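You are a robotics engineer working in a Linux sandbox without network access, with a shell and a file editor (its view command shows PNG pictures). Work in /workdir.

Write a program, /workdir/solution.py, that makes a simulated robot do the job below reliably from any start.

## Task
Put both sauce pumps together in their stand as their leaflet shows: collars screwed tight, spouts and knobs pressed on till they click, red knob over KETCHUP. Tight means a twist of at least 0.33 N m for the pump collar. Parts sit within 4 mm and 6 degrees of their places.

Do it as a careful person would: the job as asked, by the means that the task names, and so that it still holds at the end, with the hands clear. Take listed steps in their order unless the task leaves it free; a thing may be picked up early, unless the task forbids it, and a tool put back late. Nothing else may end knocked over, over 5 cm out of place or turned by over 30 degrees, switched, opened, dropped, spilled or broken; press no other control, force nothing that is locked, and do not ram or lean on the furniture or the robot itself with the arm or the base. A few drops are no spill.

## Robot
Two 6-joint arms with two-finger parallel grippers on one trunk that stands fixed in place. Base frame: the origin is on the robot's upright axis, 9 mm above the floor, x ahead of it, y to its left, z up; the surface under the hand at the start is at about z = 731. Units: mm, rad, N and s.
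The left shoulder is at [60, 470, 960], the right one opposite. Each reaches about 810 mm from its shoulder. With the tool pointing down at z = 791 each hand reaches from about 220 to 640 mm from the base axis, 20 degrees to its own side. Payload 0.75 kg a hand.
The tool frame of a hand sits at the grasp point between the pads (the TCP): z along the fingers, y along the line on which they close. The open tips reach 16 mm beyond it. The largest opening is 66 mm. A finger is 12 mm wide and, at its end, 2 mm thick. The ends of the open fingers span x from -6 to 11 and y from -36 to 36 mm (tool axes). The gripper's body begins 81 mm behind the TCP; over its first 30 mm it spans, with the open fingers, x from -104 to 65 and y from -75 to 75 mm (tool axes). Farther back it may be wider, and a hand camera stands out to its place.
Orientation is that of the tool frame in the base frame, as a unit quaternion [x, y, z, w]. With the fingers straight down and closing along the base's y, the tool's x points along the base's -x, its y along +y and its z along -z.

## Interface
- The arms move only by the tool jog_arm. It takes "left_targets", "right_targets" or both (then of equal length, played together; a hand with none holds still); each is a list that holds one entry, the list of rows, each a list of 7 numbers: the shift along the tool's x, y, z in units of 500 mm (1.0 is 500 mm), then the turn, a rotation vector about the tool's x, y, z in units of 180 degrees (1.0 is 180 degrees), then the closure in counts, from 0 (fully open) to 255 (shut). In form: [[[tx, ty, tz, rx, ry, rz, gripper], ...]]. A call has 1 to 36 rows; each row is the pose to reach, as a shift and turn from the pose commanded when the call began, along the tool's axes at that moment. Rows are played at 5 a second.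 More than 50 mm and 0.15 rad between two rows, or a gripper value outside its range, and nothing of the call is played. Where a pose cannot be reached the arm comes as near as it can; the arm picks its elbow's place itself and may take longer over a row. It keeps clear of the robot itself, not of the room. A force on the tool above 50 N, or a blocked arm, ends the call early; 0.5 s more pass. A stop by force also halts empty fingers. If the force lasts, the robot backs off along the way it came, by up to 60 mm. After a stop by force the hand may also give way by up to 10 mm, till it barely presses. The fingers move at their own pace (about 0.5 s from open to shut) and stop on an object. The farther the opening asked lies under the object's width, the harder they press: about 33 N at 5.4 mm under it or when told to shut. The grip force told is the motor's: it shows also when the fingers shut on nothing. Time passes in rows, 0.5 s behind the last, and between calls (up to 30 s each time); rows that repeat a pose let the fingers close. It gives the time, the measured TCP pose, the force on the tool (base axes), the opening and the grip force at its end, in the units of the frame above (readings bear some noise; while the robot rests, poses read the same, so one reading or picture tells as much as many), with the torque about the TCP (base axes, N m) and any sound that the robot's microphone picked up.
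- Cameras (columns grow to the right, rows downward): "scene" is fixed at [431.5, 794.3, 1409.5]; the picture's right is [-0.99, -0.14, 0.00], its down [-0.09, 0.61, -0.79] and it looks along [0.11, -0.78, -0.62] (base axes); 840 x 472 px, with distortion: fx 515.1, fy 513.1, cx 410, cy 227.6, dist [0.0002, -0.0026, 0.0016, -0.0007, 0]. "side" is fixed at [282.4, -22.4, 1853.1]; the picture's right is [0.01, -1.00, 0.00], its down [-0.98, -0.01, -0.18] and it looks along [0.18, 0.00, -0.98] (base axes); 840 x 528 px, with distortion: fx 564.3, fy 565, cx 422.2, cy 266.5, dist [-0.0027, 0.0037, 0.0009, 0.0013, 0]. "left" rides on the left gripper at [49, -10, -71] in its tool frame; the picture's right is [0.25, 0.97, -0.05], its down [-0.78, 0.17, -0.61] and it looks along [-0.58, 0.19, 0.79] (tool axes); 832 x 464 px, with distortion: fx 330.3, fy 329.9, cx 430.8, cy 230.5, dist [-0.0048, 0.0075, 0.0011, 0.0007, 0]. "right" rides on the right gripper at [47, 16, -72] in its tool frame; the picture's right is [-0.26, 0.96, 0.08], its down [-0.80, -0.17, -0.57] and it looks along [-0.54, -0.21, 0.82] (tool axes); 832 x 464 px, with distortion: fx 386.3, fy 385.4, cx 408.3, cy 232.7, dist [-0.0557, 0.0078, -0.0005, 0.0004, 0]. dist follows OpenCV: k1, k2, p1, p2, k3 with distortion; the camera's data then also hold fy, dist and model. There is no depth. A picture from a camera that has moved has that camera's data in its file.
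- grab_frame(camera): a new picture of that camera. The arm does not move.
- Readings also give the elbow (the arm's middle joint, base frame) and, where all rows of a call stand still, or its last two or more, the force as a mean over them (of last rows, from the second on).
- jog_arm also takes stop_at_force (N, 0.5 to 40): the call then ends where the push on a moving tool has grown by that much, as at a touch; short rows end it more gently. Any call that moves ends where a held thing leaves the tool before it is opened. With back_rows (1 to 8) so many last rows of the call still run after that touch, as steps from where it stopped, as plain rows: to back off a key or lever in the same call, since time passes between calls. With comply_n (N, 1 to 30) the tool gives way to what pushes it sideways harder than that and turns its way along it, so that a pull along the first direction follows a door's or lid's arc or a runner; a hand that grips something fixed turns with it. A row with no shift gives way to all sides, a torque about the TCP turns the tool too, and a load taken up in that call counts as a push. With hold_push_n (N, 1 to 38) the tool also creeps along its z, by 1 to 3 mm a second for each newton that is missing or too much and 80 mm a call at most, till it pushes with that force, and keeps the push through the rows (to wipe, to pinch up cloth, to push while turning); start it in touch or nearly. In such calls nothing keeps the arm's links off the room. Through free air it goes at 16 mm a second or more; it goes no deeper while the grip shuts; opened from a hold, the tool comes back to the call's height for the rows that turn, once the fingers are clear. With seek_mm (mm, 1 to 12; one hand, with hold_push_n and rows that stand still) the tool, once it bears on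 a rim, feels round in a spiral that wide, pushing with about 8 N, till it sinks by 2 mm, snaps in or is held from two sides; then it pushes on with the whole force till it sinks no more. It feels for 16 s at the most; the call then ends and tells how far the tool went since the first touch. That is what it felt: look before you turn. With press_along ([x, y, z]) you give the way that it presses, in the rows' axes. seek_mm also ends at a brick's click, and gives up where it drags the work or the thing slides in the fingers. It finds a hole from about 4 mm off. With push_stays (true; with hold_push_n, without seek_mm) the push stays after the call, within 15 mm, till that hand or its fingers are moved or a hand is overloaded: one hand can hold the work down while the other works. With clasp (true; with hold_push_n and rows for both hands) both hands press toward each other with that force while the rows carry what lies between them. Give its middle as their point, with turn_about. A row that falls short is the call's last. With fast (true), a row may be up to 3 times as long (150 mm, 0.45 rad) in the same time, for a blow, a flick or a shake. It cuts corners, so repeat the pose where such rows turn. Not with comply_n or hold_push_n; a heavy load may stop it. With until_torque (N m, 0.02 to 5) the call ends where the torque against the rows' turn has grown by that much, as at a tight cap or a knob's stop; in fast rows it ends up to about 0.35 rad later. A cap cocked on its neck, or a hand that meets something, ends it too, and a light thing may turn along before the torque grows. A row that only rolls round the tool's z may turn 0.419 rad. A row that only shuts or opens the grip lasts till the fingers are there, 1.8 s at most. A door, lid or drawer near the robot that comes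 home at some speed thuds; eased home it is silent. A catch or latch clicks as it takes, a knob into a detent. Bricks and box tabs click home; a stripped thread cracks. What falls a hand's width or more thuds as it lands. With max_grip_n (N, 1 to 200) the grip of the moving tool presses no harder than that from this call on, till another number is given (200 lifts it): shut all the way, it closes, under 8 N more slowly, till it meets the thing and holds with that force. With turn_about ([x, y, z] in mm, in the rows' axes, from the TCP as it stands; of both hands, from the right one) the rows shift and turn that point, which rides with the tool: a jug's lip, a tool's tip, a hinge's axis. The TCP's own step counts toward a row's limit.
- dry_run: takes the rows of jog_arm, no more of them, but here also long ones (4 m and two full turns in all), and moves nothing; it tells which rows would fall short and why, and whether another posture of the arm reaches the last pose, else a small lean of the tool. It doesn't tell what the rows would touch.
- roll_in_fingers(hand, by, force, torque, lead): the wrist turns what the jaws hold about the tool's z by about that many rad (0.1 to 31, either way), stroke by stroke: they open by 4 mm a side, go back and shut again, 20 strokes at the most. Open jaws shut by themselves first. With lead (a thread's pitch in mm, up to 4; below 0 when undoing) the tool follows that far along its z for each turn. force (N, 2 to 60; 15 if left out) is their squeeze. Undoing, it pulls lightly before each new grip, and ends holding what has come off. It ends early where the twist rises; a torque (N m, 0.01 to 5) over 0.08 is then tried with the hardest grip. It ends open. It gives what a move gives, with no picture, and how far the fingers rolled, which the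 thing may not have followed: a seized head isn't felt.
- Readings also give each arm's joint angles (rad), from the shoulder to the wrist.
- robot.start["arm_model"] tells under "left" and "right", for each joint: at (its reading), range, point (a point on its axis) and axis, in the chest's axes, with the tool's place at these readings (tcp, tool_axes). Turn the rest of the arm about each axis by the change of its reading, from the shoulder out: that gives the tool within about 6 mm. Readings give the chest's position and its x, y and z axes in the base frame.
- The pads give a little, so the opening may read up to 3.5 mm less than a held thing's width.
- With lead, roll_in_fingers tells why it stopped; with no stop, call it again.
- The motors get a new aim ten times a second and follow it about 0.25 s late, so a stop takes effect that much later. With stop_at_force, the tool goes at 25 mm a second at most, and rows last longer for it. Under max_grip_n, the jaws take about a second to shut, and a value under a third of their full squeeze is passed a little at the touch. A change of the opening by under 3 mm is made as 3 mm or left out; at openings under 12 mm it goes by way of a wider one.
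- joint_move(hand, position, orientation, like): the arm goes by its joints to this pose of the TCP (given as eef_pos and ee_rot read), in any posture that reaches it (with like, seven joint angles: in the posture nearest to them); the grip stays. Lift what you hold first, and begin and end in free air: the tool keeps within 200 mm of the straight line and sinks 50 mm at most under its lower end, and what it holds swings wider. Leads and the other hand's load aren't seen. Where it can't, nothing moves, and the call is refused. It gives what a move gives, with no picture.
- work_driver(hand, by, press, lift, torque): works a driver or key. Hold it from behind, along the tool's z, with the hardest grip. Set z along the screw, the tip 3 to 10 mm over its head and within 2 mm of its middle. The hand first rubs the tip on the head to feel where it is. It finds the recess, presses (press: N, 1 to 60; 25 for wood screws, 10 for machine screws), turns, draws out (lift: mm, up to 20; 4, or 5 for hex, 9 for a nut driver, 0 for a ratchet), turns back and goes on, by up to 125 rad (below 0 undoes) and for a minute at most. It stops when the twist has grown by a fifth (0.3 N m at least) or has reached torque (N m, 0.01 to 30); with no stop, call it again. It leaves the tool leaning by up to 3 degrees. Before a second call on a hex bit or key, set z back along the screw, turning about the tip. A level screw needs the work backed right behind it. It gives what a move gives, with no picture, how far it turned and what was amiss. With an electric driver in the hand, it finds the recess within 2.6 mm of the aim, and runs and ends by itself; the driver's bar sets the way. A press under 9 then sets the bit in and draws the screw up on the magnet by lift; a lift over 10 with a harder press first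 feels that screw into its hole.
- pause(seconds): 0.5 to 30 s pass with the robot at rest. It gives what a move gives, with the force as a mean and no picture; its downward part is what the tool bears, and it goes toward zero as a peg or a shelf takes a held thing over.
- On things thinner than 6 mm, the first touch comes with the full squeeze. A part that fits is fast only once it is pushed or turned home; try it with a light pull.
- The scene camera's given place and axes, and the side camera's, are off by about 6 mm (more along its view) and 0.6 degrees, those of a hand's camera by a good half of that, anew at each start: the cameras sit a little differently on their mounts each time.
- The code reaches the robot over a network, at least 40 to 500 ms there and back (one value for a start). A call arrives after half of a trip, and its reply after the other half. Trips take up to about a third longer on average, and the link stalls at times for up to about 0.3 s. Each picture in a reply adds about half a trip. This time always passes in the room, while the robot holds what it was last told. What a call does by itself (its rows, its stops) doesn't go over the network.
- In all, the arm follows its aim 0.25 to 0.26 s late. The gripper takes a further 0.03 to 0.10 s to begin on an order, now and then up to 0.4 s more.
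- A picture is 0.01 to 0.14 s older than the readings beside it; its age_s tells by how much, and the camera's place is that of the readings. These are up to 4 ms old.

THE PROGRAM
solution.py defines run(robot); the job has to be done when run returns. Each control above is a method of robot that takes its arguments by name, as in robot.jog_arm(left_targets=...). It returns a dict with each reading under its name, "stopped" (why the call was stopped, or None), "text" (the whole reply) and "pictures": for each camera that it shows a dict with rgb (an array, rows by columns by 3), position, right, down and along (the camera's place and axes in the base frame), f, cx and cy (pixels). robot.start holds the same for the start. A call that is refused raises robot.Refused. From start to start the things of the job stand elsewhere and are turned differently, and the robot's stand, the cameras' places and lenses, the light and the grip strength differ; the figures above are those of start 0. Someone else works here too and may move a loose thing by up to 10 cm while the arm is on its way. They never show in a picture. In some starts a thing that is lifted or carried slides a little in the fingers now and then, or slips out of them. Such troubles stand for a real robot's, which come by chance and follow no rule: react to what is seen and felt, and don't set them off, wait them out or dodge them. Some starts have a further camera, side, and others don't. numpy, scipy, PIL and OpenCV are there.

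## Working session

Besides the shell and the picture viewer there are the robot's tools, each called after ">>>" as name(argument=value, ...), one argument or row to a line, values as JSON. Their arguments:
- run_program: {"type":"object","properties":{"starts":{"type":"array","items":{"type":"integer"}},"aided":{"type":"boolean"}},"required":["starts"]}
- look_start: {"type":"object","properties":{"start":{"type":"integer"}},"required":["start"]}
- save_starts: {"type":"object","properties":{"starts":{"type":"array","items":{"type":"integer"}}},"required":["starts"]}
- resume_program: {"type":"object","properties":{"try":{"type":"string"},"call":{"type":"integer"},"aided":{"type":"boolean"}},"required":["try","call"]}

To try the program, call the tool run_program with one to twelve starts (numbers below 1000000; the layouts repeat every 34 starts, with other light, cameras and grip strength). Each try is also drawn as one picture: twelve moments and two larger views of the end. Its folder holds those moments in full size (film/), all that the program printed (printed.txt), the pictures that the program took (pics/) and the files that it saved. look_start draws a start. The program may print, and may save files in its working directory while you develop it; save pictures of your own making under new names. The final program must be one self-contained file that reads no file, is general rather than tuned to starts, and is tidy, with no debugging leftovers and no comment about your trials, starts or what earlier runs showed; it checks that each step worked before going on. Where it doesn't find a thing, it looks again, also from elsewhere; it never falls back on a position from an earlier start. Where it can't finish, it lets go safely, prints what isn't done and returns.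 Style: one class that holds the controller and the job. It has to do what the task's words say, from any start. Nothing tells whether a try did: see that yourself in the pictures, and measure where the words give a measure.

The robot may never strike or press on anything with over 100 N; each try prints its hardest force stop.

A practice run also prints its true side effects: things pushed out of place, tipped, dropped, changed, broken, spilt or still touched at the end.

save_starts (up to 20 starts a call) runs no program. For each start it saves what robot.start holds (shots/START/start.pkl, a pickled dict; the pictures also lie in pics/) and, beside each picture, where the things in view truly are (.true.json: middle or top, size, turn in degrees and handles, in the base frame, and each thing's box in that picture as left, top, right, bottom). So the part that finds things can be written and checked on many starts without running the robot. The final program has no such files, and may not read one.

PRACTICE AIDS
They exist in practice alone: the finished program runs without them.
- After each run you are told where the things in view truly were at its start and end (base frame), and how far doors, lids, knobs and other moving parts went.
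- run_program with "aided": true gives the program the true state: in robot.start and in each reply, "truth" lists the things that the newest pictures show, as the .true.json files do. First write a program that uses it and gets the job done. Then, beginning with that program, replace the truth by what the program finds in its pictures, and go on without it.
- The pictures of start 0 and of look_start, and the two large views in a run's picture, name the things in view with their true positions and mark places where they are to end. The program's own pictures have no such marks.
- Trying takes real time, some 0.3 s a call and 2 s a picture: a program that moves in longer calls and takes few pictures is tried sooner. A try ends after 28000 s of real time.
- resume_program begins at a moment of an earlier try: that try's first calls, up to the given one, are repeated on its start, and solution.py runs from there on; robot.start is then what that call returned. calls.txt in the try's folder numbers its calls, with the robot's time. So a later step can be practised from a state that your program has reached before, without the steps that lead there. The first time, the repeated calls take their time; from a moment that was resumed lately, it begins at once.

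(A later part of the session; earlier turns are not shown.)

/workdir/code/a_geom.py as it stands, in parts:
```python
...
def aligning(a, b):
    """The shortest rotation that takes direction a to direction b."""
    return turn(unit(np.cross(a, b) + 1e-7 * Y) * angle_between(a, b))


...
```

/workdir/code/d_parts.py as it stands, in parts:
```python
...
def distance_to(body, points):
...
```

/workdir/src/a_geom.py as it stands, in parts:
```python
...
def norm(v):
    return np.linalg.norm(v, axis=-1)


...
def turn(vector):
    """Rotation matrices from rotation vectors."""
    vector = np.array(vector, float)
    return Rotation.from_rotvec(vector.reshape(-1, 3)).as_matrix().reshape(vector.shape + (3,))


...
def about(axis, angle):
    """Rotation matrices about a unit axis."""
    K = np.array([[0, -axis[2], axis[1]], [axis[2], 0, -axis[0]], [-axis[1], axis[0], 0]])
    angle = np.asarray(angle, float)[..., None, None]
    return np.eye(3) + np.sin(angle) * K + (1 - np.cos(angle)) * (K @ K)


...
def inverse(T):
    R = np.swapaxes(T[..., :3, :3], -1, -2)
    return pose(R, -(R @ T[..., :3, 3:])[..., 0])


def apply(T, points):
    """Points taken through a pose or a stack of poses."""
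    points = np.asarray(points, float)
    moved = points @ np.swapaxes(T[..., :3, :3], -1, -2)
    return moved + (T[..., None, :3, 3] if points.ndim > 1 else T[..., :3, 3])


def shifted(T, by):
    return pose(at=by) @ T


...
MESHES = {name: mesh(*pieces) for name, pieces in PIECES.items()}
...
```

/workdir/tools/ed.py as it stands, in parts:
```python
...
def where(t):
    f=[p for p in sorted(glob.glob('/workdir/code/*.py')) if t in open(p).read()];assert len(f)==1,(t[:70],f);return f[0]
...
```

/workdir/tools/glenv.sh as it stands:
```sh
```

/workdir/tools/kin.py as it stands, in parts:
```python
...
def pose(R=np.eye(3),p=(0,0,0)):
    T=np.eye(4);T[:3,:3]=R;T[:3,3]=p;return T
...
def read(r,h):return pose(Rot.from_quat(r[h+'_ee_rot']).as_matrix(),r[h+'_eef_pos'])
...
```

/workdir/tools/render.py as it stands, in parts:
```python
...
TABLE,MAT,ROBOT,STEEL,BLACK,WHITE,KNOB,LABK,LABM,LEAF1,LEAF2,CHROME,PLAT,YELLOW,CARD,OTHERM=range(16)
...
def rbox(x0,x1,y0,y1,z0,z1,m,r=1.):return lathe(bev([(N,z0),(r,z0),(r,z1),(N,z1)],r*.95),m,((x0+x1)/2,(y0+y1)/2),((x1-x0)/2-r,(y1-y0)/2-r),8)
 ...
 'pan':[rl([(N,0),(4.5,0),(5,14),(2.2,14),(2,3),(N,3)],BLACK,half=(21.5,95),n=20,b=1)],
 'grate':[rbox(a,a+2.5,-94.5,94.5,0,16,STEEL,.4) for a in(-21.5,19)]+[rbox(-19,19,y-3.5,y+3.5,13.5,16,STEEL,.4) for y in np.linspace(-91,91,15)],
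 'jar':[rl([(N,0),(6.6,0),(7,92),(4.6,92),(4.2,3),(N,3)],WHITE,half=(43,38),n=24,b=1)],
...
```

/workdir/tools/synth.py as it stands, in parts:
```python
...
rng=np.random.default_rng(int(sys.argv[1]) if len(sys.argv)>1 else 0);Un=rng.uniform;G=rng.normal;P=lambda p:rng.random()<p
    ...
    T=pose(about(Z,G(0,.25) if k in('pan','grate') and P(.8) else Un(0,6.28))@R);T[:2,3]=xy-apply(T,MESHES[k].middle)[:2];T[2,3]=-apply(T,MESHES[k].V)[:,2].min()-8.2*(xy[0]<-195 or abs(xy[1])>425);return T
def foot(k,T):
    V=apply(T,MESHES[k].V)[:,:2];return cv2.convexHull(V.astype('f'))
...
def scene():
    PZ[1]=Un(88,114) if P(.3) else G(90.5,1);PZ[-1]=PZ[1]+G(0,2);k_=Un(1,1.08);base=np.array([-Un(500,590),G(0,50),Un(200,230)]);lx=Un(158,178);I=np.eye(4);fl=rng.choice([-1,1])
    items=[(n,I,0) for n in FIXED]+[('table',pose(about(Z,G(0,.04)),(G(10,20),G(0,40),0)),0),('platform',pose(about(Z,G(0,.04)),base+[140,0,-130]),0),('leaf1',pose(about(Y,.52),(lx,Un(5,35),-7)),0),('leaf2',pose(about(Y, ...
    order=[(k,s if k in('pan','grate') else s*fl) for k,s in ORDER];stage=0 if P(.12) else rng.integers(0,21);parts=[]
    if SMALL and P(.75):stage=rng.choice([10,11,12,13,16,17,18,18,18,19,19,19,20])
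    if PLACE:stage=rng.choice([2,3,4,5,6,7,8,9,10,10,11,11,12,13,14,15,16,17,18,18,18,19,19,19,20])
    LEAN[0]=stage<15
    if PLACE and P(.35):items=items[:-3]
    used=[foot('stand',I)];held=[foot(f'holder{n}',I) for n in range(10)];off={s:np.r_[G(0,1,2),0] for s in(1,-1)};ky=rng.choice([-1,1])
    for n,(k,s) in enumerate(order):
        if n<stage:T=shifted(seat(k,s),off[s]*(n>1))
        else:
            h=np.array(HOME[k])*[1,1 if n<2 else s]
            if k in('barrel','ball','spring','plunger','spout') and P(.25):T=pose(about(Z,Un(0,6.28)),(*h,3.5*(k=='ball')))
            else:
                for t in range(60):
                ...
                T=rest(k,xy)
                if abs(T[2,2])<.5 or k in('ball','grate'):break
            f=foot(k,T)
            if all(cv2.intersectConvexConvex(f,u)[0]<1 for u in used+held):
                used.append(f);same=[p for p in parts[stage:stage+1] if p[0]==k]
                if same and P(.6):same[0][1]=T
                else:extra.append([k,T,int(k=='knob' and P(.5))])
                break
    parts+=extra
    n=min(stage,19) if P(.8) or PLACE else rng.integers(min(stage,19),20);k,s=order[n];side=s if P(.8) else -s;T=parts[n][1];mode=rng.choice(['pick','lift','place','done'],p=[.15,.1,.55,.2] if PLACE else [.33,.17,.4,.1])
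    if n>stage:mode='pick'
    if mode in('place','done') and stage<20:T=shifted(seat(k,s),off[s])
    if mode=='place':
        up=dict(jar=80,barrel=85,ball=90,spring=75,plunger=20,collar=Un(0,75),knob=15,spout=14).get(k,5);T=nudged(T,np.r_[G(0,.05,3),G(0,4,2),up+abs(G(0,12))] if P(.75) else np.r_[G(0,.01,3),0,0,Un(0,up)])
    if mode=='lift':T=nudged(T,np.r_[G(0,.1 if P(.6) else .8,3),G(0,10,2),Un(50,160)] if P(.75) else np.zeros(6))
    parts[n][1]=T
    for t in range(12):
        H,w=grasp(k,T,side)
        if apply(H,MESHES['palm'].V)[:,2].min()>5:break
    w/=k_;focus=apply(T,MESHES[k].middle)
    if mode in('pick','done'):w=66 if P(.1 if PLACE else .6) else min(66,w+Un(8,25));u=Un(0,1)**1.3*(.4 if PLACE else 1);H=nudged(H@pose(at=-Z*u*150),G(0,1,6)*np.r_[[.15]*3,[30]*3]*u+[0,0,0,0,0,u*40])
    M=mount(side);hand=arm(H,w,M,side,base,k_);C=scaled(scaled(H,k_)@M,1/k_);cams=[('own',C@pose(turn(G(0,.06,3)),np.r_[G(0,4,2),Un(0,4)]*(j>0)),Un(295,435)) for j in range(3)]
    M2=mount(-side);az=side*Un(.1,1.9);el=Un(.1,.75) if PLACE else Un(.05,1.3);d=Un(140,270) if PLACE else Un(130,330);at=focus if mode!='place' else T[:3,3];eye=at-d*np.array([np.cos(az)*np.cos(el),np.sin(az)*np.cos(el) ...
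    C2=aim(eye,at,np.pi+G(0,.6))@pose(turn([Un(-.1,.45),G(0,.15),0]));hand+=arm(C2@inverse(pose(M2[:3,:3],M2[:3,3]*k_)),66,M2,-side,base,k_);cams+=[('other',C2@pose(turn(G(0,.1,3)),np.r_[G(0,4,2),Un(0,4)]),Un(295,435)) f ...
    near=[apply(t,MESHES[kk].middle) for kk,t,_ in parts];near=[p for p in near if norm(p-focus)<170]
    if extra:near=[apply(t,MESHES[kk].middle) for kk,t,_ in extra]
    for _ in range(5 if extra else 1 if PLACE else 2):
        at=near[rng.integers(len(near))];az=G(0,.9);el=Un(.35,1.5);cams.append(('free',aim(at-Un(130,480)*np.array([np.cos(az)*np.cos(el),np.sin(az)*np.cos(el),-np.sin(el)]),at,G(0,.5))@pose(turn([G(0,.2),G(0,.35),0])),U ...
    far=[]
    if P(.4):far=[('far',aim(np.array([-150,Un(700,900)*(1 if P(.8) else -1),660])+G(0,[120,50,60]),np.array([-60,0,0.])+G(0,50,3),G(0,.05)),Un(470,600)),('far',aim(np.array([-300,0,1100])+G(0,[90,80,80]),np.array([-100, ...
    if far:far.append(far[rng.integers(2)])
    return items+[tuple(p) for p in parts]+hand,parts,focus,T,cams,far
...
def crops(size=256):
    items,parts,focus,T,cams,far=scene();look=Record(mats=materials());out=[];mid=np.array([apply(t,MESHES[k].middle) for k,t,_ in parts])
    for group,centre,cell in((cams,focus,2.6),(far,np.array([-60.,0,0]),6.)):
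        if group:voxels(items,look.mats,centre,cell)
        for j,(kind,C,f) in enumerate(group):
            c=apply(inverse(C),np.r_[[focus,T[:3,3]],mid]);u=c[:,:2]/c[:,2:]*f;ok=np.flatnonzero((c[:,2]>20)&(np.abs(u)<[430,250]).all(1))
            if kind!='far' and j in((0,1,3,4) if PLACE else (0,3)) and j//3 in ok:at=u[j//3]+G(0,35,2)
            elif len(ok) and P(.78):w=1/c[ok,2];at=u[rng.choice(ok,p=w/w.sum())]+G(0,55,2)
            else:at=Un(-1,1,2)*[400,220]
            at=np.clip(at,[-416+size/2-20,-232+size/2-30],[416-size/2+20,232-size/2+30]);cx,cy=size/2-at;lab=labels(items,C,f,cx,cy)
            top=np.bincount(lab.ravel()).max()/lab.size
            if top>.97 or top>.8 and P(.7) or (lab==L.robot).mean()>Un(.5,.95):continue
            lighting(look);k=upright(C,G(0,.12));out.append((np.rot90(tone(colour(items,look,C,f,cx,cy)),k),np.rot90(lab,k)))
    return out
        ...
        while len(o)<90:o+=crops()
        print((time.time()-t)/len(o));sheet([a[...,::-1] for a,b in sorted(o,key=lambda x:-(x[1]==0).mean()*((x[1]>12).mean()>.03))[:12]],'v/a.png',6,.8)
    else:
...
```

View /workdir/v/a.png

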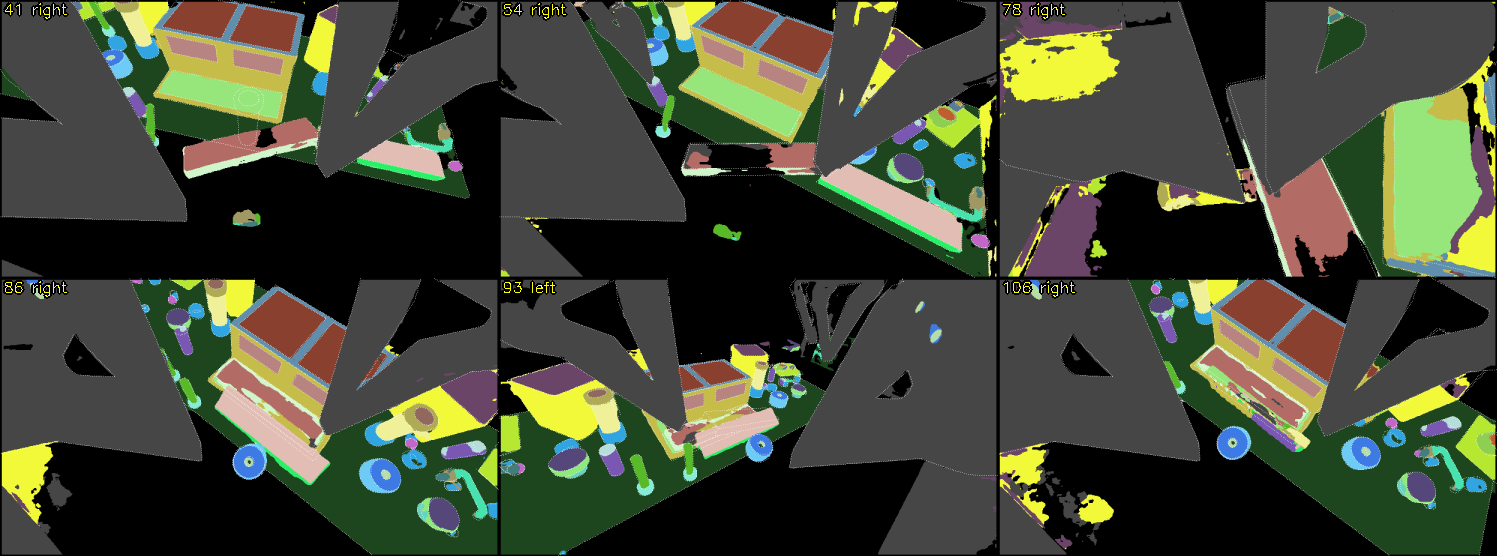

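```bash
cd /workdir && . tools/env.sh; cat tools/train.py | cut -c1-330; cat tools/cutouts.py | cut -c1-250; cat tools/clean.py | cut -c1-260; cat tools/label.py | cut -c1-260; du -sh data/real; grep -h "^calls" runs/021*/printed.txt runs/022*/printed.txt
```

```text
"""python tools/train.py NAME STEPS LR REALSHARE [INIT] ; start several for more cores (shared weights)."""
import sys,os,glob,time,pickle,numpy as np,cv2
from scipy.linalg.blas import sgemm
from scipy.sparse import csr_matrix
sys.path.insert(0,'/workdir/src');from a_geom import LABELS,L
cv2.setNumThreads(1)
CH=[32,48,64,64,64];K=len(LABELS)
SH=[(48,32),(288,32)]
for a,b in zip(CH,CH[1:]):SH+=[(4*a,b),(9*b,b),(9*b,b)]
for a,b in zip(CH[::-1],CH[-2::-1]):SH+=[(a,b),(9*b,b)]
SH+=[(32,K)];NP=sum((a+1)*b for a,b in SH)
def views(f):
    o=0;W=[]
    for a,b in SH:m=f[o:o+(a+1)*b].reshape(a+1,b);W.append((m[:-1],m[-1]));o+=m.size
    return W
def edge0(y):y[0]=0;y[-1]=0;y[:,0]=0;y[:,-1]=0;return y
def pad(x):y=np.empty((x.shape[0]+2,x.shape[1]+2,x.shape[2]),'f');y[1:-1,1:-1]=x;return edge0(y)
def conv(x,W,y):
    h,w,c=x.shape;X=x.reshape(-1,c);Yf=y.reshape(h*w,-1)[w+1:-w-1];B=990000//(c*c)//16*16;Wt=[k.T for k in W.reshape(9,c,-1)]
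    for o in range(0,len(Yf),B):
        t=Yf[o:o+B].T;n=t.shape[1]
        for k in range(9):s=o+k//3*w+k%3;sgemm(1.,Wt[k],X[s:s+n].T,1.,t,0,0,1)
    return edge0(y)
def convb(x,W,g,G,dx):
    h,w,c=x.shape;X=x.reshape(-1,c);gf=g.reshape(h*w,-1)[w+1:-w-1];B=990000//(c*c)//16*16;Gt=[k.T for k in G[0].reshape(9,c,-1)]
    for o in range(0,len(gf),B):
        t=gf[o:o+B].T;n=t.shape[1]
        for k in range(9):s=o+k//3*w+k%3;sgemm(1.,t,X[s:s+n].T,1.,Gt[k],0,1,1)
    G[1][:]+=np.ones(len(gf),'f')@gf
    return conv(g,np.ascontiguousarray(W.reshape(9,c,-1)[::-1].transpose(0,2,1)),dx)
def full(x,b):y=np.empty_like(x);y.reshape(len(x),-1)[:]=np.tile(b,x.shape[1]);return y
def relu(x):return np.maximum(x,0,out=x)
MIX=np.array([[1.4,8,0],[1.4,-8,-8],[1.4,0,8]],'f')
def prep(rgb):return cv2.transform(cv2.LUT(rgb,(np.sqrt(np.arange(256)/255)-.62).astype('f')),MIX.T)
def upb(g):
    """adjoint of bilinear doubling; g is padded"""
    g=g.copy();g[0]=g[1];g[-1]=g[-2];g[:,0]=g[:,1];g[:,-1]=g[:,-2];a=g[1:-2:2]+g[2:-1:2];a*=3;a+=g[:-3:2];a+=g[3::2];b=a[:,1:-2:2]+a[:,2:-1:2];b*=3;b+=a[:,:-3:2];b+=a[:,3::2];b*=1/16;return b
def forward(W,rgb):
    x=pad(prep(rgb));h,w=rgb.shape[0]//2,rgb.shape[1]//2
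    c0=np.lib.stride_tricks.as_strided(x,(h,w,4,12),(x.strides[0]*2,24,x.strides[0],4)).reshape(-1,48);a0=pad(relu(c0@W[0][0]+W[0][1]).reshape(h,w,-1));e=[relu(conv(a0,W[1][0],full(a0,W[1][1])))];D=[];Up=[];i=2
    for l in range(4):
        h//=2;w//=2;c=e[-1][1:-1,1:-1].reshape(h,2,w,-1).transpose(0,2,1,3).reshape(h*w,-1);a=pad(relu(c@W[i][0]+W[i][1]).reshape(h,w,-1));b=relu(conv(a,W[i+1][0],full(a,W[i+1][1])));e.append(relu(conv(b,W[i+2][0],a+W[i+2][1])));D.append((c,a,b));i+=3
    x=e[4]
    for l in(3,2,1,0):
        c=x[1:-1,1:-1].reshape(h*w,-1);a=e[l].copy();a[1:-1,1:-1]+=cv2.resize((c@W[i][0]+W[i][1]).reshape(h,w,-1),(2*w,2*h));relu(a);h*=2;w*=2;x=conv(a,W[i+1][0],a+W[i+1][1])
        if l:relu(x)
        Up.append((c,a,x));i+=2
    return x,(c0,a0,e,D,Up)
def backward(W,G,g,tape):
    c0,a0,e,D,Up=tape;i=len(W)-1;ge=[]
    def lin(i,c,g):G[i][0][:]+=c.T@g;G[i][1][:]+=np.ones(len(g),'f')@g
    for l in range(4):
        i-=2;c,a,x=Up[3-l]
        if l:g*=x>0
        g=convb(a,W[i+1][0],g,G[i+1],g.copy());g*=a>0;ge.append(g);u=upb(g);uf=u.reshape(len(c),-1);lin(i,c,uf);g=pad((uf@W[i][0].T).reshape(*u.shape[:2],-1))
    for l in(3,2,1,0):
        i-=3;c,a,b=D[l];g*=e[l+1]>0;gb=convb(b,W[i+2][0],g,G[i+2],np.zeros_like(b));gb*=b>0;g=convb(a,W[i+1][0],gb,G[i+1],g);g*=a>0;h,w=a.shape[0]-2,a.shape[1]-2;gf=g[1:-1,1:-1].reshape(h*w,-1);lin(i,c,gf)
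        g=ge[l];g[1:-1,1:-1]+=(gf@W[i][0].T).reshape(h,w,2,-1).transpose(0,2,1,3).reshape(2*h,2*w,-1)
    g*=e[0]>0;g=convb(a0,W[1][0],g,G[1],np.zeros_like(a0));g*=a0>0;lin(0,c0,g[1:-1,1:-1].reshape(len(c0),-1))
def logits(W,rgb):
    h,w=rgb.shape[:2];x=forward(W,np.pad(rgb,((0,-h%32),(0,-w%32),(0,0)),'edge'))[0][1:h//2+1,1:w//2+1];return x@W[-1][0]+W[-1][1]
IMP=np.ones(256,'f')*1.6;IMP[[L.room,L.mat,L.robot]]=.45;IMP[[L.holder,L.wall,L.well,L.ketchup,L.mustard]]=.9;IMP[[L.ball,L.socket,L.socket_in,L.plug,L.piston,L.rod,L.collar_in,L.stem,L.hub,L.bore,L.spring_end,L.flange]]=2.6
def augment(rgb,r,m=1):
    U,G=r.uniform,r.normal;v=(np.arange(256)[:,None]/255)*np.exp(G(0,.035,3)+G(0,.03)*np.array([1,-1,1])+np.clip(G(0,.15),-.45,.25));k=U(.7,.95);v=np.where(v>k,k+(1-k)*np.tanh((v-k)/(1-k)),v)**np.exp(G(0,.1));b=U(-.04,.04)
    x=cv2.LUT(rgb,((v*(U(.94,1)-b)+b)*255).astype('f')[:,None]);s=U(.8,1.2);x=cv2.transform(x,np.eye(3)*s+(1-s)/3);t=.3+.85*U(0,1)**(1/m**2);x=cv2.GaussianBlur(x,(0,0),t)
    o=r.integers(0,256,2);n=NOISE[r.integers(3)][o[0]:o[0]+x.shape[0],o[1]:o[1]+x.shape[1]];x=cv2.scaleAdd(n,U(0,2.1)**2*m,x)
    if r.random()<.7*m:a=U(0,m);x=cv2.addWeighted(x,1+a,cv2.GaussianBlur(x,(0,0),U(.9,1.6)),-a,0)
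    return cv2.convertScaleAbs(relu(x))
def sample(lab,r,n=3072):
    k=np.ones((3,3),'u1');hi=cv2.dilate(lab,k);imp=cv2.LUT(lab,IMP);b=((hi!=cv2.erode(lab,k))&(hi<255))*cv2.dilate(imp,k)**1.3
    s=cv2.resize(b+imp**2*.012,None,fx=.25,fy=.25,interpolation=cv2.INTER_AREA);w=cv2.GaussianBlur(s,(0,0),.7)+cv2.GaussianBlur(s,(0,0),3)*.4+.008;c=np.cumsum(w.ravel());j=np.searchsorted(c,(np.arange(n)+r.random())/(n+1)*c[-1])
    y=j//w.shape[1]*4+r.integers(0,4,n);x=j%w.shape[1]*4+r.integers(0,4,n);ok=lab[y,x]<255;return y[ok],x[ok],min(1.6,(w.mean()/.12)**.6)
def one(W,G,rgb,lab,r):
    y,x,wt=sample(lab*(lab!=254),r)
    if len(y)<50:return 0,0
    f,tape=forward(W,rgb);h,w,c=f.shape;fy=np.clip(y/2+.75,1,h-2.001);fx=np.clip(x/2+.75,1,w-2.001);iy,ix=fy.astype(int),fx.astype(int);fy-=iy;fx-=ix;i=iy*w+ix;n=len(i)
    S=csr_matrix((np.c_[(1-fy)*(1-fx),(1-fy)*fx,fy*(1-fx),fy*fx].astype('f').ravel(),np.c_[i,i+1,i+w,i+w+1].ravel(),np.arange(n+1)*4),(n,h*w));p=S@f.reshape(-1,c);z=p@W[-1][0]+W[-1][1];z-=z.max(1)[:,None];np.maximum(z,-22,out=z);np.exp(z,out=z);z/=z.sum(1)[:,None];t=lab[y,x];t=np.where(t==254,L.robot*(z[:,L.robot]>z[:,0]),t);pt=
    if G is not None:
        z-=.0002/K;z[np.arange(n),t]-=.9998;z*=np.float32(wt/3072);G[-1][0][:]+=p.T@z;G[-1][1][:]+=z.sum(0);backward(W,G,edge0((S.T@(z@W[-1][0].T)).reshape(h,w,c)),tape)
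    return -np.log(pt).mean()*wt,wt
def ortho(M):
    M=M/(np.linalg.norm(M)+1e-12)
    for _ in range(5):A=M.T@M;M=3.4445*M+M@(-4.775*A+2.0315*A@A)
    return M
def quantise(f,step=.2):
    o=f.copy();ints=[];scales=[]
    for w,b in views(o):
        s=np.float16(np.sqrt((w**2).mean(0))*step*min(1,(w.size/30000)**.5)*(1.15 if w.size>3e4 else .9)+1e-4);s=np.maximum(s,np.float16(np.abs(w).max(0)/120));q=np.round(w/s);w[:]=q*s;b[:]=np.float16(b);ints.append(q.astype('i1'));scales+=[s,np.float16(b)]
    return o,ints,scales
_n=np.random.default_rng(0).normal(0,1,(680,680,4)).astype('f');_n=_n[...,:3]*.6+_n[...,3:]*.8;NOISE=[_n,cv2.GaussianBlur(_n,(0,0),.55)*1.7,cv2.GaussianBlur(_n,(0,0),.9)*2.4]
def fetch(fs,r):
    with open(fs[r.integers(len(fs))],'rb') as f:n=(os.fstat(f.fileno()).st_size-128)//262144;a=np.frombuffer(os.pread(f.fileno(),262144,128+262144*int(r.integers(n))),'u1').reshape(256,256,4)
    if r.random()<.5:a=a[:,::-1]
    if r.random()<.04:a=np.rot90(a,r.integers(4))
    return augment(np.ascontiguousarray(a[...,:3]),r),np.ascontiguousarray(a[...,3])
def index():
    I=sum((pickle.load(open(f,'rb')) for f in glob.glob('/workdir/data/real/*.idx')),[]);w=np.array([i[2] for i in I])**.7;return I,np.cumsum(w/max(w.sum(),1e-9))
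def ungreen(rgb,mat,to):
    x=rgb.astype('f');w=np.array([-1,1,0],'f');g=cv2.GaussianBlur(x@w-.035*x[...,1],(0,0),.6)/max(mat@w-.035*mat[1],12)
    return (x+np.clip(g,0,1.25)[...,None]*(to-mat).astype('f'))
def table_colour(mat,r):return np.minimum(mat[1]*r.uniform(1.1,1.9),225)*np.exp(r.normal(0,.025,3))
CUT=[]
def paste(rgb,lab,mat,r,count):
    if not CUT:CUT.extend(v for k,v in pickle.load(open('/workdir/data/cut.pkl','rb')).items() for _ in range(int(1+2*(k[1]>0))*(3 if k[0]=='barrel' else 2 if k[0] in('ball','spring','spout','plunger') else 1)))
    h,w=lab.shape;x=rgb.astype('f');good=np.flatnonzero(((lab==0)*(rgb[...,1]>90)|(lab==L.mat)&(r.random()<.5)|(lab>3)&(r.random()<.15))[::8,::8])
    for _ in range(count*(len(good)>60)):
        v=CUT[r.integers(len(CUT))];c,m=v[r.integers(len(v))];j=good[r.integers(len(good))];at=np.array([j%(w//8),j//(w//8)])*8;s=min(np.exp(r.normal(.05,.22)),220/max(c.shape[:2]))
        y=(ungreen(c[...,:3],m,table_colour(m,r)) if lab[at[1],at[0]]!=L.mat else c[...,:3].astype('f'))*np.float32(np.clip(mat[1]/m[1],.75,1.3)**.7);l=c[...,3]
        if r.random()<.5:y,l=y[:,::-1],l[:,::-1]
        A=cv2.getRotationMatrix2D((c.shape[1]/2,c.shape[0]/2),r.uniform(-180,180)*(1 if r.random()<.7 else .15),s);A[:,2]+=at-np.array(c.shape[1::-1])/2
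        l2=cv2.warpAffine(np.ascontiguousarray(l),A,(w,h),flags=cv2.INTER_NEAREST);front=(lab!=L.robot)&(lab!=255);al=cv2.warpAffine(cv2.GaussianBlur((l>0).astype('f'),(0,0),r.uniform(.6,1.1)),A,(w,h))
        sg=max(c.shape[:2])*s*r.uniform(.03,.12);sh=cv2.warpAffine(cv2.GaussianBlur(al[::4,::4],(0,0),sg/4+.3),np.c_[4*np.eye(2),r.normal(0,sg,2)],(w,h));x*=(1-r.uniform(0,.45)*sh*front)[...,None]
        x+=(al*front)[...,None]*(cv2.warpAffine(np.ascontiguousarray(y),A,(w,h),flags=cv2.INTER_CUBIC,borderMode=cv2.BORDER_REPLICATE)-x);lab=np.where((l2>0)&front,l2,lab)
    return cv2.convertScaleAbs(relu(x)),lab
def fetch_real(ix,r,open_=None):
    if open_ is None:open_=r.random()<.25
    f,cs,_=ix[0][np.searchsorted(ix[1],r.random()*.99999)]
    try:a=np.load(f,mmap_mode='r')
    except Exception:return fetch_real(ix,r)
    t=np.array(a[4::12,4::12]);t=t[t[...,3]==L.mat][:,:3];mat=np.percentile(t,65,axis=0) if len(t)>20 else np.array([55.,115,90])
    H,Wd=a.shape[:2];h,w=[(256,256),(256,256),(224,320),(320,416)][r.integers(4)];c=cs[r.integers(len(cs))]+r.normal(0,25,2);u=r.random()
    if open_:
        t=np.array(a[4::12,4::12]);g=t[...,1].astype('f');flat=(t[...,3]==L.mat)|(t[...,3]==0)&(g>100)&(cv2.dilate(g,None)-cv2.erode(g,None)<30);flat=cv2.blur(flat.astype('f'),(h//12,h//12),borderType=cv2.BORDER_CONSTANT);j=np.flatnonzero(flat>.5)
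        if len(j)<r.uniform(1,300) or (t[...,3]==L.mat).mean()<.08:return fetch_real(ix,r,True)
        j=r.choice(j);c=np.array([j%flat.shape[1],j//flat.shape[1]])*12.
    if u<.45:
        x,y=np.clip(c-[w/2,h/2],0,[Wd-w,H-h]).astype(int);a=a[y:y+h,x:x+w];rgb,lab=a[...,:3],a[...,3]
    else:
        s=np.exp(r.normal(0,.16));c=np.clip(c,np.array([w,h])*.42/s,[Wd-w*.42/s,H-h*.42/s]);A=cv2.getRotationMatrix2D(tuple(c),r.normal(0,14),s);A[:,2]+=np.array([w,h])/2-c
        rgb=cv2.warpAffine(a,A,(w,h),flags=cv2.INTER_CUBIC,borderMode=cv2.BORDER_REPLICATE)[...,:3];lab=cv2.warpAffine(a,A,(w,h),flags=cv2.INTER_NEAREST,borderValue=(255,)*4)[...,3]
    if r.random()<.5:rgb,lab=rgb[:,::-1],lab[:,::-1]
    bare=r.random()<.3+.2*open_ and (lab[::8,::8]==L.mat).mean()>.2
    if r.random()<.03+.4*(f.endswith('side.npy') or bare):k=r.integers(4);rgb,lab=np.rot90(rgb,k),np.rot90(lab,k)
    rgb,lab=np.ascontiguousarray(rgb),np.ascontiguousarray(lab)
    if bare:rgb=cv2.convertScaleAbs(relu(ungreen(rgb,mat,table_colour(mat,r))));lab=np.where(lab==L.holder,255,lab*(lab!=L.mat)).astype('u1')
    if r.random()<.1+.8*open_:rgb,lab=paste(rgb,lab,mat,r,r.integers(1,3)+2*open_)
    return augment(np.ascontiguousarray(rgb),r,.6),np.ascontiguousarray(lab)
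if __name__=='__main__':
    name,steps,lr,share=sys.argv[1],int(sys.argv[2]),float(sys.argv[3]),float(sys.argv[4]);r=np.random.default_rng();path=f'/dev/shm/{name}.bin';new=not os.path.exists(path);M=np.asarray(np.memmap(path,'f','w+' if new else 'r+',shape=(3*NP+1,)));P,M1,M2=M[:-1].reshape(3,-1)
    if new:
        for k,(w,b) in enumerate(views(P)):w[:]=r.normal(0,(2/len(w))**.5*(.4 if k in(4,7,10,13) or k>13 else 1),w.shape)
        if len(sys.argv)>5:P[:]=np.load(sys.argv[5])
    acc=np.zeros((2,2));t0=time.time();done=0
    while M[-1]<steps:
        if done%50==0:fs=[glob.glob('/workdir/data/syn_*.npy'),index()]
        u=M[-1]/steps;g=np.zeros(NP,'f');G=views(g);W=views(quantise(P)[0] if share and u>.85 else P.copy())
        for b in range(8):k=int(r.random()<share);acc[k]+=one(W,G,*(fetch,fetch_real)[k](fs[k],r),r)
        n=np.linalg.norm(g)
        if not np.isfinite(n):continue
        g/=n;M[-1]+=1;s=int(M[-1]);e=np.float32(lr*min(s/150,1,(1-u)/.7+.003));M1*=.92;M1+=.08*g;M2*=.995;M2+=.005*g*g+1e-20;ad=views(M1/(np.sqrt(M2/np.float32(1-.995**s))+1e-7))
        for k,((w,b),(m,_),(a,ab)) in enumerate(zip(views(P),views(M1*.92+.08*g),ad)):
            w*=1-e*.03;w-=e*(a*1.5 if k==len(SH)-1 else ortho(m)*np.float32(3.2*max(1,w.shape[1]/len(w))**.5));b-=e*ab
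        done+=1
        if done%250==0:print(s,(acc[:,0]/(acc[:,1]+1e-9)).round(4),round(time.time()-t0),flush=True);acc*=0;np.save(f'/workdir/data/{name}.npy',P)
    np.save(f'/workdir/data/{name}.npy',P)
"""python tools/cutouts.py : collects whole, well-fitted real parts -> data/cut.pkl"""
import glob,os,pickle,view,gl,cv2,numpy as np
from sol import *
out={}
for d in sorted(glob.glob('/workdir/runs/*')+glob.glob('/workdir/boot/*')):
    name=os.path.basename(d)
    if not os.path.exists(f'/workdir/data/real/{name}.idx'):continue
    for k in view.items_of(d+('/clean.pkl' if os.path.exists(d+'/clean.pkl') else '/looks.pkl')):
        path=f"/workdir/data/real/{name}-{k['n']}-{k['name']}.npy";p=k['pic'];a=None
        if not os.path.exists(path) or np.random.random()>k.get('weight',1):continue
        for f in k['frames']:
            if f[0] not in KINDS or (f[3] or 0)<.55:continue
            P=apply(inverse(k['C'])@scaled(f[1],f[2]),MESHES[f[0]].V)
            if P[:,2].min()<30:continue
            uv=P[:,:2]/P[:,2:]*p['f']+[p['cx'],p['cy']]
            if a is None:qt=round(np.arctan2(p['right'][2],-p['down'][2])/(90*DEG));a=np.rot90(np.load(path),-qt);m=a[...,3]==L.mat;mat=np.percentile(a[m][::7,:3],65,axis=0) if m.sum()>3000 else None
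            (x0,y0),(x1,y1)=uv.min(0).astype(int)-5,uv.max(0).astype(int)+6
            if mat is None or min(x0,y0)<0 or x1>a.shape[1] or y1>a.shape[0]:continue
            own=gl.labels([(f[0],scaled(f[1],f[2]))],k['C'],p,a.shape[:2])[y0:y1,x0:x1];c=a[y0:y1,x0:x1].copy()
            if (c[...,3]==own)[own>0].mean()<.96:continue
            c[...,3]=own;out.setdefault((f[0],k['name'] in HANDS),[]).append((np.ascontiguousarray(np.rot90(c,qt)),mat))
for path in np.random.permutation(glob.glob('/workdir/data/syn_*.npy'))[:30]:
    for a in np.load(path,mmap_mode='r'):
        a=np.array(a);lab=a[...,3];m=lab==L.mat;mat=np.percentile(a[m][::7,:3],65,axis=0) if m.sum()>1000 else np.array([55.,115,90])
        n,cc,st,_=cv2.connectedComponentsWithStats((lab>L.mat).astype('u1'))
        for i,(x,y,w,h,area) in enumerate(st):
            if not i or area<100 or min(x,y)<5 or x+w>250 or y+h>250:continue
            c=a[y-5:y+h+5,x-5:x+w+5].copy();c[...,3]*=cc[y-5:y+h+5,x-5:x+w+5]==i;ls=set(np.unique(c[...,3]))-{0}
            for name,kind in KINDS.items():
                if ls<=set(kind.shape.labels) and max(w,h)>.9*min(2*kind.shape.radius,80):out.setdefault((name,.5),[]).append((c,mat))
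for k,v in out.items():np.random.shuffle(v);del v[300:]
pickle.dump(out,open('/workdir/data/cut.pkl','wb'));print({k[0]:len(v) for k,v in out.items() if k[1]==.5},os.path.getsize('/workdir/data/cut.pkl')>>20,'MB')
"""python tools/clean.py RUN... : looks.pkl -> clean.pkl (poses checked by the truth or in hindsight)"""
import sys,pickle,view,numpy as np
from sol import *
def mid(f):
    if f[0]=='spout':V=apply(scaled(f[1],f[2]),MESHES[f[0]].V);return (V.min(0)+V.max(0))/2 if 0 else apply(scaled(f[1],f[2]),MESHES[f[0]].middle)
    return apply(scaled(f[1],f[2]),MESHES[f[0]].middle)
def residuals(k):
    """frame number -> (distance, tilt difference) for parts that the truth lists"""
    P=[f for f in k['frames'] if f[0] in KINDS];pairs=[];lost=set()
    for t in k.get('truth') or []:
        kind=t['name'].split()[-1];fs=[f for f in P if f[0]==kind]
        if kind not in KINDS:continue
        f=min(fs,key=lambda f:norm(mid(f)-t['centre']),default=None)
        if f is None or norm(mid(f)-t['centre'])>35:lost.add(kind)
        else:pairs.append((f,t))
    if len(pairs)<4:return {},lost
    A=np.array([mid(f) for f,t in pairs]);B=np.array([t['centre'] for f,t in pairs]);w=np.ones(len(A));c=A.mean(0)
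    J=np.concatenate([np.c_[-skew(a-c),np.eye(3),(a-c)] for a in A])
    for s in(10,5,3,2,2):
        W=np.repeat(w,3);x=np.linalg.solve(J.T@(J*W[:,None])+np.diag([1e4]*3+[1e-3]*3+[1e4]),J.T@(W*(B-A).ravel()));r=B-A-(J@x).reshape(-1,3);w=1/(1+(norm(r)/s)**2)**2
    return {f[4]:(e,0 if f[0]=='ball' else abs(np.degrees(np.arccos(min(abs(f[1][2,2]),1)))-min(t['tilt'],180-t['tilt']))) for (f,t),e in zip(pairs,r)},lost
def root(k):return [f for f in k['frames'] if f[0]=='mat'][0]
if __name__=='__main__':
  for run in sys.argv[1:]:
    d=view.folder(run);K=view.items_of(d+'/looks.pkl');first=next((k for k in K if sum(f[0] in KINDS for f in k['frames'])>10),None)
    if first is None:continue
    for k in K:
        if not any(f[0] in KINDS for f in k['frames']):
            r0,r1=root(first),root(k);k['frames']+=[(f[0],r1[1]@stretched(inverse(r0[1])@f[1],r1[2]/r0[2]),r1[2],None,f[4],False) for f in first['frames'] if f[0] in KINDS];k['early']=1
    gone=[]
    for k in K:
        far=lambda kind,at:min([norm(mid(f)-at) for f in k['frames'] if f[0]==kind],default=99)>25
        T=[(t['name'].split()[-1],np.array(t['centre'])) for t in k.get('truth') or [] if t['name'].split()[-1] in KINDS]
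        gone=[g for g in gone if not any(g[0]==n and norm(g[1]-at)<10 for n,at in T) and sum(n==g[0] for n,_ in T)<len(KINDS[g[0]].bays)]
        gone=[g for g in gone+T if far(*g)];k['spheres']=[(at,MESHES[n].radius+15) for n,at in gone]
    later={};out=[];stat={};last=None
    for k in K[::-1]:
        res,lost=residuals(k);k['doubt']=[];miss=set(lost);R=inverse(root(k)[1]);P=[f for f in k['frames'] if f[0] in KINDS]
        for f in P:
            at=apply(R,mid(f));ok=f[3] is not None and f[3]>.42
            if f[4] in res:ok=norm(res[f[4]][0])<3.3 and res[f[4]][1]<5.5 or f[3] is not None and f[3]>.55
            elif not ok and not f[5]:ok=f[4] in later and norm(later[f[4]]-at)<2.5 or f[3] is None and f[4] not in later
            if ok and(f[3] is not None or f[4] in res) and not f[5]:later[f[4]]=at
            if not ok:
                k['doubt'].append(f);miss.add(f[0])
                if f[3] is not None:stat[f[0]]=stat.get(f[0],0)+1
        miss|={n for n,kind in KINDS.items() if sum(f[0]==n for f in P)<len(kind.bays)}
        k['missing']=list(miss);k['complete']=not miss;k['quality']=(1,100)
        if k.get('early') or any(f[0] in('lid','jar') and f[3] is not None for f in k['doubt']) or sum(f[3] is not None for f in k['doubt'])>2:continue
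        out.append(k)
    out=out[::-1]
    for k in out:k['weight']=1.5/sum(np.exp(-(span(k['C'],j['C'])/15)**2) for j in out if j['name']==k['name'] and abs(j['n']-k['n'])<120)
    out=[k for k in out if k['weight']>.25 or np.random.random()<k['weight']*4]
    for k in out:k['weight']=max(k['weight'],.25)
    pickle.Pickler;f=open(d+'/clean.pkl','wb');[pickle.dump(k,f) for k in out];f.close();print(run,len(out),'of',len(K),'doubts',stat)
"""python tools/label.py NET FOLDER... : looks.pkl -> data/real/*.npy (rgb+label, upright) and *.idx"""
import sys,os,pickle,glob,numpy as np,cv2
sys.path[:0]=['/workdir/tools','/workdir/build']
import gl,train,view
from sol import *
from sheet import sheet
W=train.views(np.load(f'/workdir/data/{sys.argv[1]}.npy'));os.makedirs('/workdir/data/real',exist_ok=True);rng=np.random.default_rng(0)
def grow(m,r):return cv2.distanceTransform((~m).astype('u1'),cv2.DIST_L2,3)<=r
DARK=[L.pan,L.pan_in,L.collar,L.collar_top,L.collar_in,L.piston,L.well,L.neck_in,L.socket_in,L.bore,L.grate,L.jar_in]
CHROME=[L.tube,L.hub,L.plug,L.rod,L.neck,L.socket,L.ball,L.spring,L.spring_end,L.socket_in,L.piston,L.grate_side]
def make(bgr,k):
    p,C=k['pic'],k['C'];sh=bgr.shape[:2];hand=k['name'] in HANDS;rgb=np.ascontiguousarray(bgr[...,::-1]);qt=round(np.arctan2(p['right'][2],-p['down'][2])/(90*DEG))
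    z=np.rot90(train.logits(W,np.ascontiguousarray(np.rot90(rgb,qt))),-qt);z=cv2.resize(np.ascontiguousarray(z),sh[::-1]);net=z.argmax(2)
    items=[(f[0],scaled(f[1],f[2])) for f in k['frames'] if f[0]!='leaflets'];lab=gl.labels(items,C,p,sh);arms=[]
    for h,(T,w,q) in k['tools'].items():
        up,fo,_,_=links(np.array([60.,470*SIDE[h],960]),q)
        if h!=k['name']:arms+=[('palm',T),('forearm',fo),('upper arm',up),('cam',T@pose(at=(55,0,-75)))]
    arm=gl.labels(items+arms,C,p,sh)==L.robot;near=grow(arm,45 if hand else 16)
    if hand:near[:,:170]|=lab[:,:170]<=L.holder;near[:,-170:]|=lab[:,-170:]<=L.holder
    s=cv2.GaussianBlur(rgb,(0,0),1.2).astype('f');grey=(np.ptp(s,axis=2)<10+.22*s.max(2))&(s.max(2)<135);own=np.take_along_axis(z,lab[...,None].astype(int),2)[...,0];d=z[...,L.robot]-own
    out=lab.copy();green=(s[...,1]>s[...,0]*1.1+2);ground=(lab==L.mat)|(lab==L.holder);dark=np.isin(lab,DARK);body=grow(arm&(lab!=L.robot),45 if hand else 16);free=(lab!=L.robot)&(body|~grow(lab==L.robot,2.5))
    out[free&body&grey&(lab>L.robot)&(net!=lab)&(arm|(d>-3))]=255
    if not k.get('complete'):out[grow(grow(~grow(~(ground&~green),1.5),1.5),3)&(lab<=L.holder)]=255
    out[free&body&ground&~green]=255
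    out[free&(near|(lab==0))&grey&~green&(d>np.where(lab==0,0,np.where(dark,4,1)))&(body|~dark)]=L.robot
    out[free&arm&grey&~green&~dark&((lab<=L.holder)|(d>-2))]=L.robot
    out[(lab==0)&grey&((~grow(lab==L.robot,12)&~(arm&(out==L.robot)))|(d>0)&~arm)]=254
    out[~free&(lab>0)&(lab!=L.robot)&grow((out==L.robot)&free,3)]=255
    stand=[f for f in k['frames'] if f[0]=='stand'][0];Cs=inverse(stand[1])@C;yy,xx=np.mgrid[:sh[0],:sh[1]];ray=np.dstack([(xx-p['cx'])/p['f'],(yy-p['cy'])/p['f'],xx*0+1])@Cs[:3,:3].T
    t=-Cs[2,3]/np.minimum(ray[...,2],-.01);land=Cs[:2,3]+ray[...,:2]*t[...,None];table=(np.abs(land+(70,0))<(220,490)).all(2)
    if k.get('missing'):
        ls=sum((list(np.unique(KINDS[m].shape.labels))+CHROME*(m in('spout','plunger','spring','ball','grate')) for m in k['missing']),[]);out[grow(np.isin(net,ls)&table&~grow(lab>L.robot,3),5 if hand else 3)&(lab<=L.holder)]=255
    for at,rad in k.get('spheres',[]):
        P=apply(inverse(C),at)
        if P[2]>rad:out[(np.hypot(xx-p['cx']-P[0]/P[2]*p['f'],yy-p['cy']-P[1]/P[2]*p['f'])<rad*p['f']*norm(P)/P[2]**2)&(out!=L.robot)]=255
    for f in k.get('doubt',[]):
        P=apply(inverse(C)@scaled(f[1],f[2]),MESHES[f[0]].middle)
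        m=gl.labels([(f[0],scaled(f[1],f[2]))],C,p,sh)>0;out[grow(m,min(8*p['f']/max(P[2],50),40))&(out!=L.robot)]=255
    return np.ascontiguousarray(np.rot90(np.dstack([rgb,out]),qt)),np.rot90(net,qt)
def centres(lab,net):
    lab=lab*(lab!=254)
    imp=cv2.LUT(lab,train.IMP);k=np.ones((3,3),'u1');hi=cv2.dilate(lab,k);b=((hi!=cv2.erode(lab,k))&(hi<255))*cv2.dilate(imp,k)**2+((net!=lab)&(lab<255)&((net>3)|(lab>3)))*np.float32(.06)
    w=cv2.GaussianBlur(cv2.resize(b.astype('f'),None,fx=.125,fy=.125,interpolation=cv2.INTER_AREA),(0,0),5).astype(float)+.008;j=rng.choice(w.size,96,p=(w/w.sum()).ravel());return (np.c_[j%w.shape[1],j//w.shape[1]]*8+4).astype('i2'),w.mean()
if __name__=='__main__':
  for d in sys.argv[2:]:
    K=view.items_of(d+('/clean.pkl' if os.path.exists(d+'/clean.pkl') else '/looks.pkl'));name=os.path.basename(d.rstrip('/'));idx=[]
    for f in glob.glob(f'/workdir/data/real/{name}-*.npy'):os.remove(f)
    for k in K:
        q,due=k['quality']
        if due>30 and q<(.33 if k['n']==0 else .25):continue
        a,net=make(view.image(d,k),k);c,w=centres(np.ascontiguousarray(a[...,3]),net);f=f"/workdir/data/real/{name}-{k['n']}-{k['name']}.npy";np.save(f,a);idx.append((f,c,w*k.get('weight',1)))
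    pickle.dump(idx,open(f'/workdir/data/real/{name}.idx','wb'));print(name,len(idx),'of',len(K),end='; ',flush=True)
4.6G	data/real
calls 415 time 723 cpu 121 seated 7
calls 1062 time 1963 cpu 171 seated 20
calls 1103 time 1761 cpu 205 seated 20
calls 156 time 275 cpu 76 seated 0
calls 291 time 578 cpu 205 seated 0
calls 439 time 504 cpu 128 seated 6
calls 490 time 971 cpu 103 seated 9
calls 316 time 524 cpu 84 seated 6
```

```bash
cd /workdir && . tools/env.sh; kill 3893; pkill -f "synth.py 41"; python - <<'E'
s=open('tools/render.py').read()
s=s.replace("[rbox(-19,19,y-3.5,y+3.5,13.5,16,STEEL,.4) for y in np.linspace(-91,91,15)]","[rbox(-19,19,y-3,y+3,13.5,16,STEEL,.4) for y in np.linspace(-91.3,91.3,17)]");open('tools/render.py','w').write(s)
s=open('tools/synth.py').read()
s=s.replace("def foot(k,T):",'''WILD=os.environ.get('WILD');import sol as S_
def wild(k,xy,others):
    kind=S_.KINDS[k];ups=[r[2,:3] for r in kind.rests]+[-Z]+dict(pan=[X,-Z],grate=[X,-X],jar=[],lid=[-Z,np.array([-.12,0,-1]),np.array([0,.45,-1])],barrel=[X,X],plunger=[X],spring=[X],spout=[]).get(k,[])
    R=S_.aligning(np.array(ups[rng.integers(len(ups))],float),Z);u=rng.random()
    if u<.4:R=about(about(Z,Un(0,6.28) if k not in('pan','grate') else G(np.pi/2,.35))@X,Un(.08,.9)*rng.choice([-1,1]))@R
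    elif u>.93:R=turn(G(0,2,3))
    T=pose(about(Z,Un(0,6.28))@R);T[:2,3]=xy-apply(T,MESHES[k].middle)[:2];V=apply(T,kind.cloud);T[2,3]=(np.where((np.abs(V[:,:2]+(19.9,0))<(159.9,410.2)).all(1),0,-8.2)-V[:,2]).max();V=apply(T,kind.cloud)
    zs=np.arange(0,190,1.5);W=V[None]+np.outer(zs,Z)[:,None];hit=np.zeros(len(zs),bool)
    for n,O in others:
        if n in('mat','stand') or norm(O[:2,3]-xy)<220:
            Q=apply(inverse(O),W.reshape(-1,3)).reshape(W.shape)
            for b in S_.SOLIDS[n]:hit|=S_.distance_to(b,Q).min(1)<.3
    z=zs[hit].max(initial=0);return shifted(T,z*Z),z
def foot(k,T):''')
s=s.replace("    parts+=extra\n",'''    if WILD:
        others=[('mat',I),('stand',I)]+[(p[0],p[1]) for j,p in enumerate(parts) if j!=stage]
        for j,k in enumerate([order[stage][0]]+list(rng.choice('pan pan pan grate grate grate jar jar lid lid lid barrel barrel barrel barrel collar knob plunger spring spout ball'.split(),11))):
            for t in range(12):
                u=rng.random();xy=np.array([Un(-340,-170),Un(-520,520)] if u<.5 else [Un(-200,100),Un(-560,560)] if u<.85 else [Un(-150,40),Un(-130,130)]);T,z=wild(k,xy,others)
                if z<1 or z<25 and P(.4) or u>.85 and P(.5):break
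            others.append((k,T))
            if j:extra.append([k,T,int(k=='knob' and P(.5))])
            else:parts[stage][1]=T
    parts+=extra
''')
s=s.replace("    LEAN[0]=stage<15","    if WILD:stage=rng.choice([0,0,0,1,1,1,2,3,4,4,5,6,6,7,10,12,14,15,16,18])\n    LEAN[0]=stage<15")
s=s.replace("p=[.15,.1,.55,.2] if PLACE else","p=[.15,.1,.55,.2] if PLACE else [.75,.25,0,0] if WILD else").replace("if P(.8) or PLACE else rng","if P(.8) or PLACE or WILD else rng").replace("range(5 if extra else","range(6 if WILD else 5 if extra else")
s=s.replace("    if PLACE and P(.35)","    if (PLACE or WILD) and P(.35)")
open('tools/synth.py','w').write(s)
E
WILD=1 timeout 200 python tools/synth.py 5
```

```text
0.15699389740660952
```

View /workdir/v/a.png

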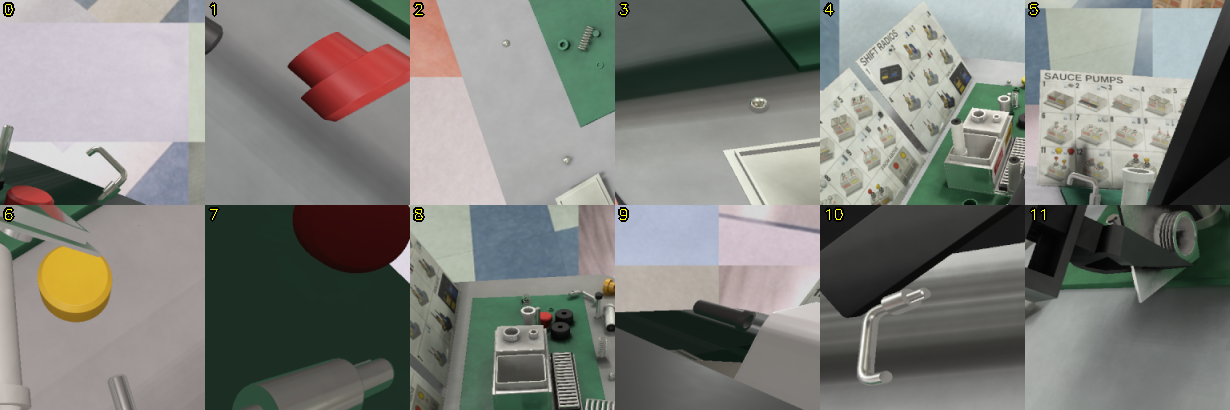

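```bash
cd /workdir && . tools/env.sh; python - <<'E'
s=open('tools/synth.py').read()
s=s.replace("            c=apply(inverse(C),np.r_[[focus,T[:3,3]],mid])","            if C[2,3]<35:continue\n            c=apply(inverse(C),np.r_[[focus,T[:3,3]],mid])")
s=s.replace("sorted(o,key=lambda x:-(x[1]==0).mean()*((x[1]>12).mean()>.03))[:12]],'v/a.png',6,.8)","o[::4][:21]],'v/a.png',7,.8)")
open('tools/synth.py','w').write(s)
E
grep -n "'table'" tools/render.py | cut -c1-300; WILD=1 timeout 200 python tools/synth.py 6
```

```text
52: 'table':[lathe(bev([(60,-35),(60,-8.2),(N,-8.2)],3),TABLE,half=(310,530),n=24)],
56:for k in('table','leaf1','leaf2','foot'):LAB[k]=mesh(*[remat(p,0) for p in VIS[k]])
74:    if k in('table','mat','foot','platform','upper arm'):continue
0.16338546150609068
```

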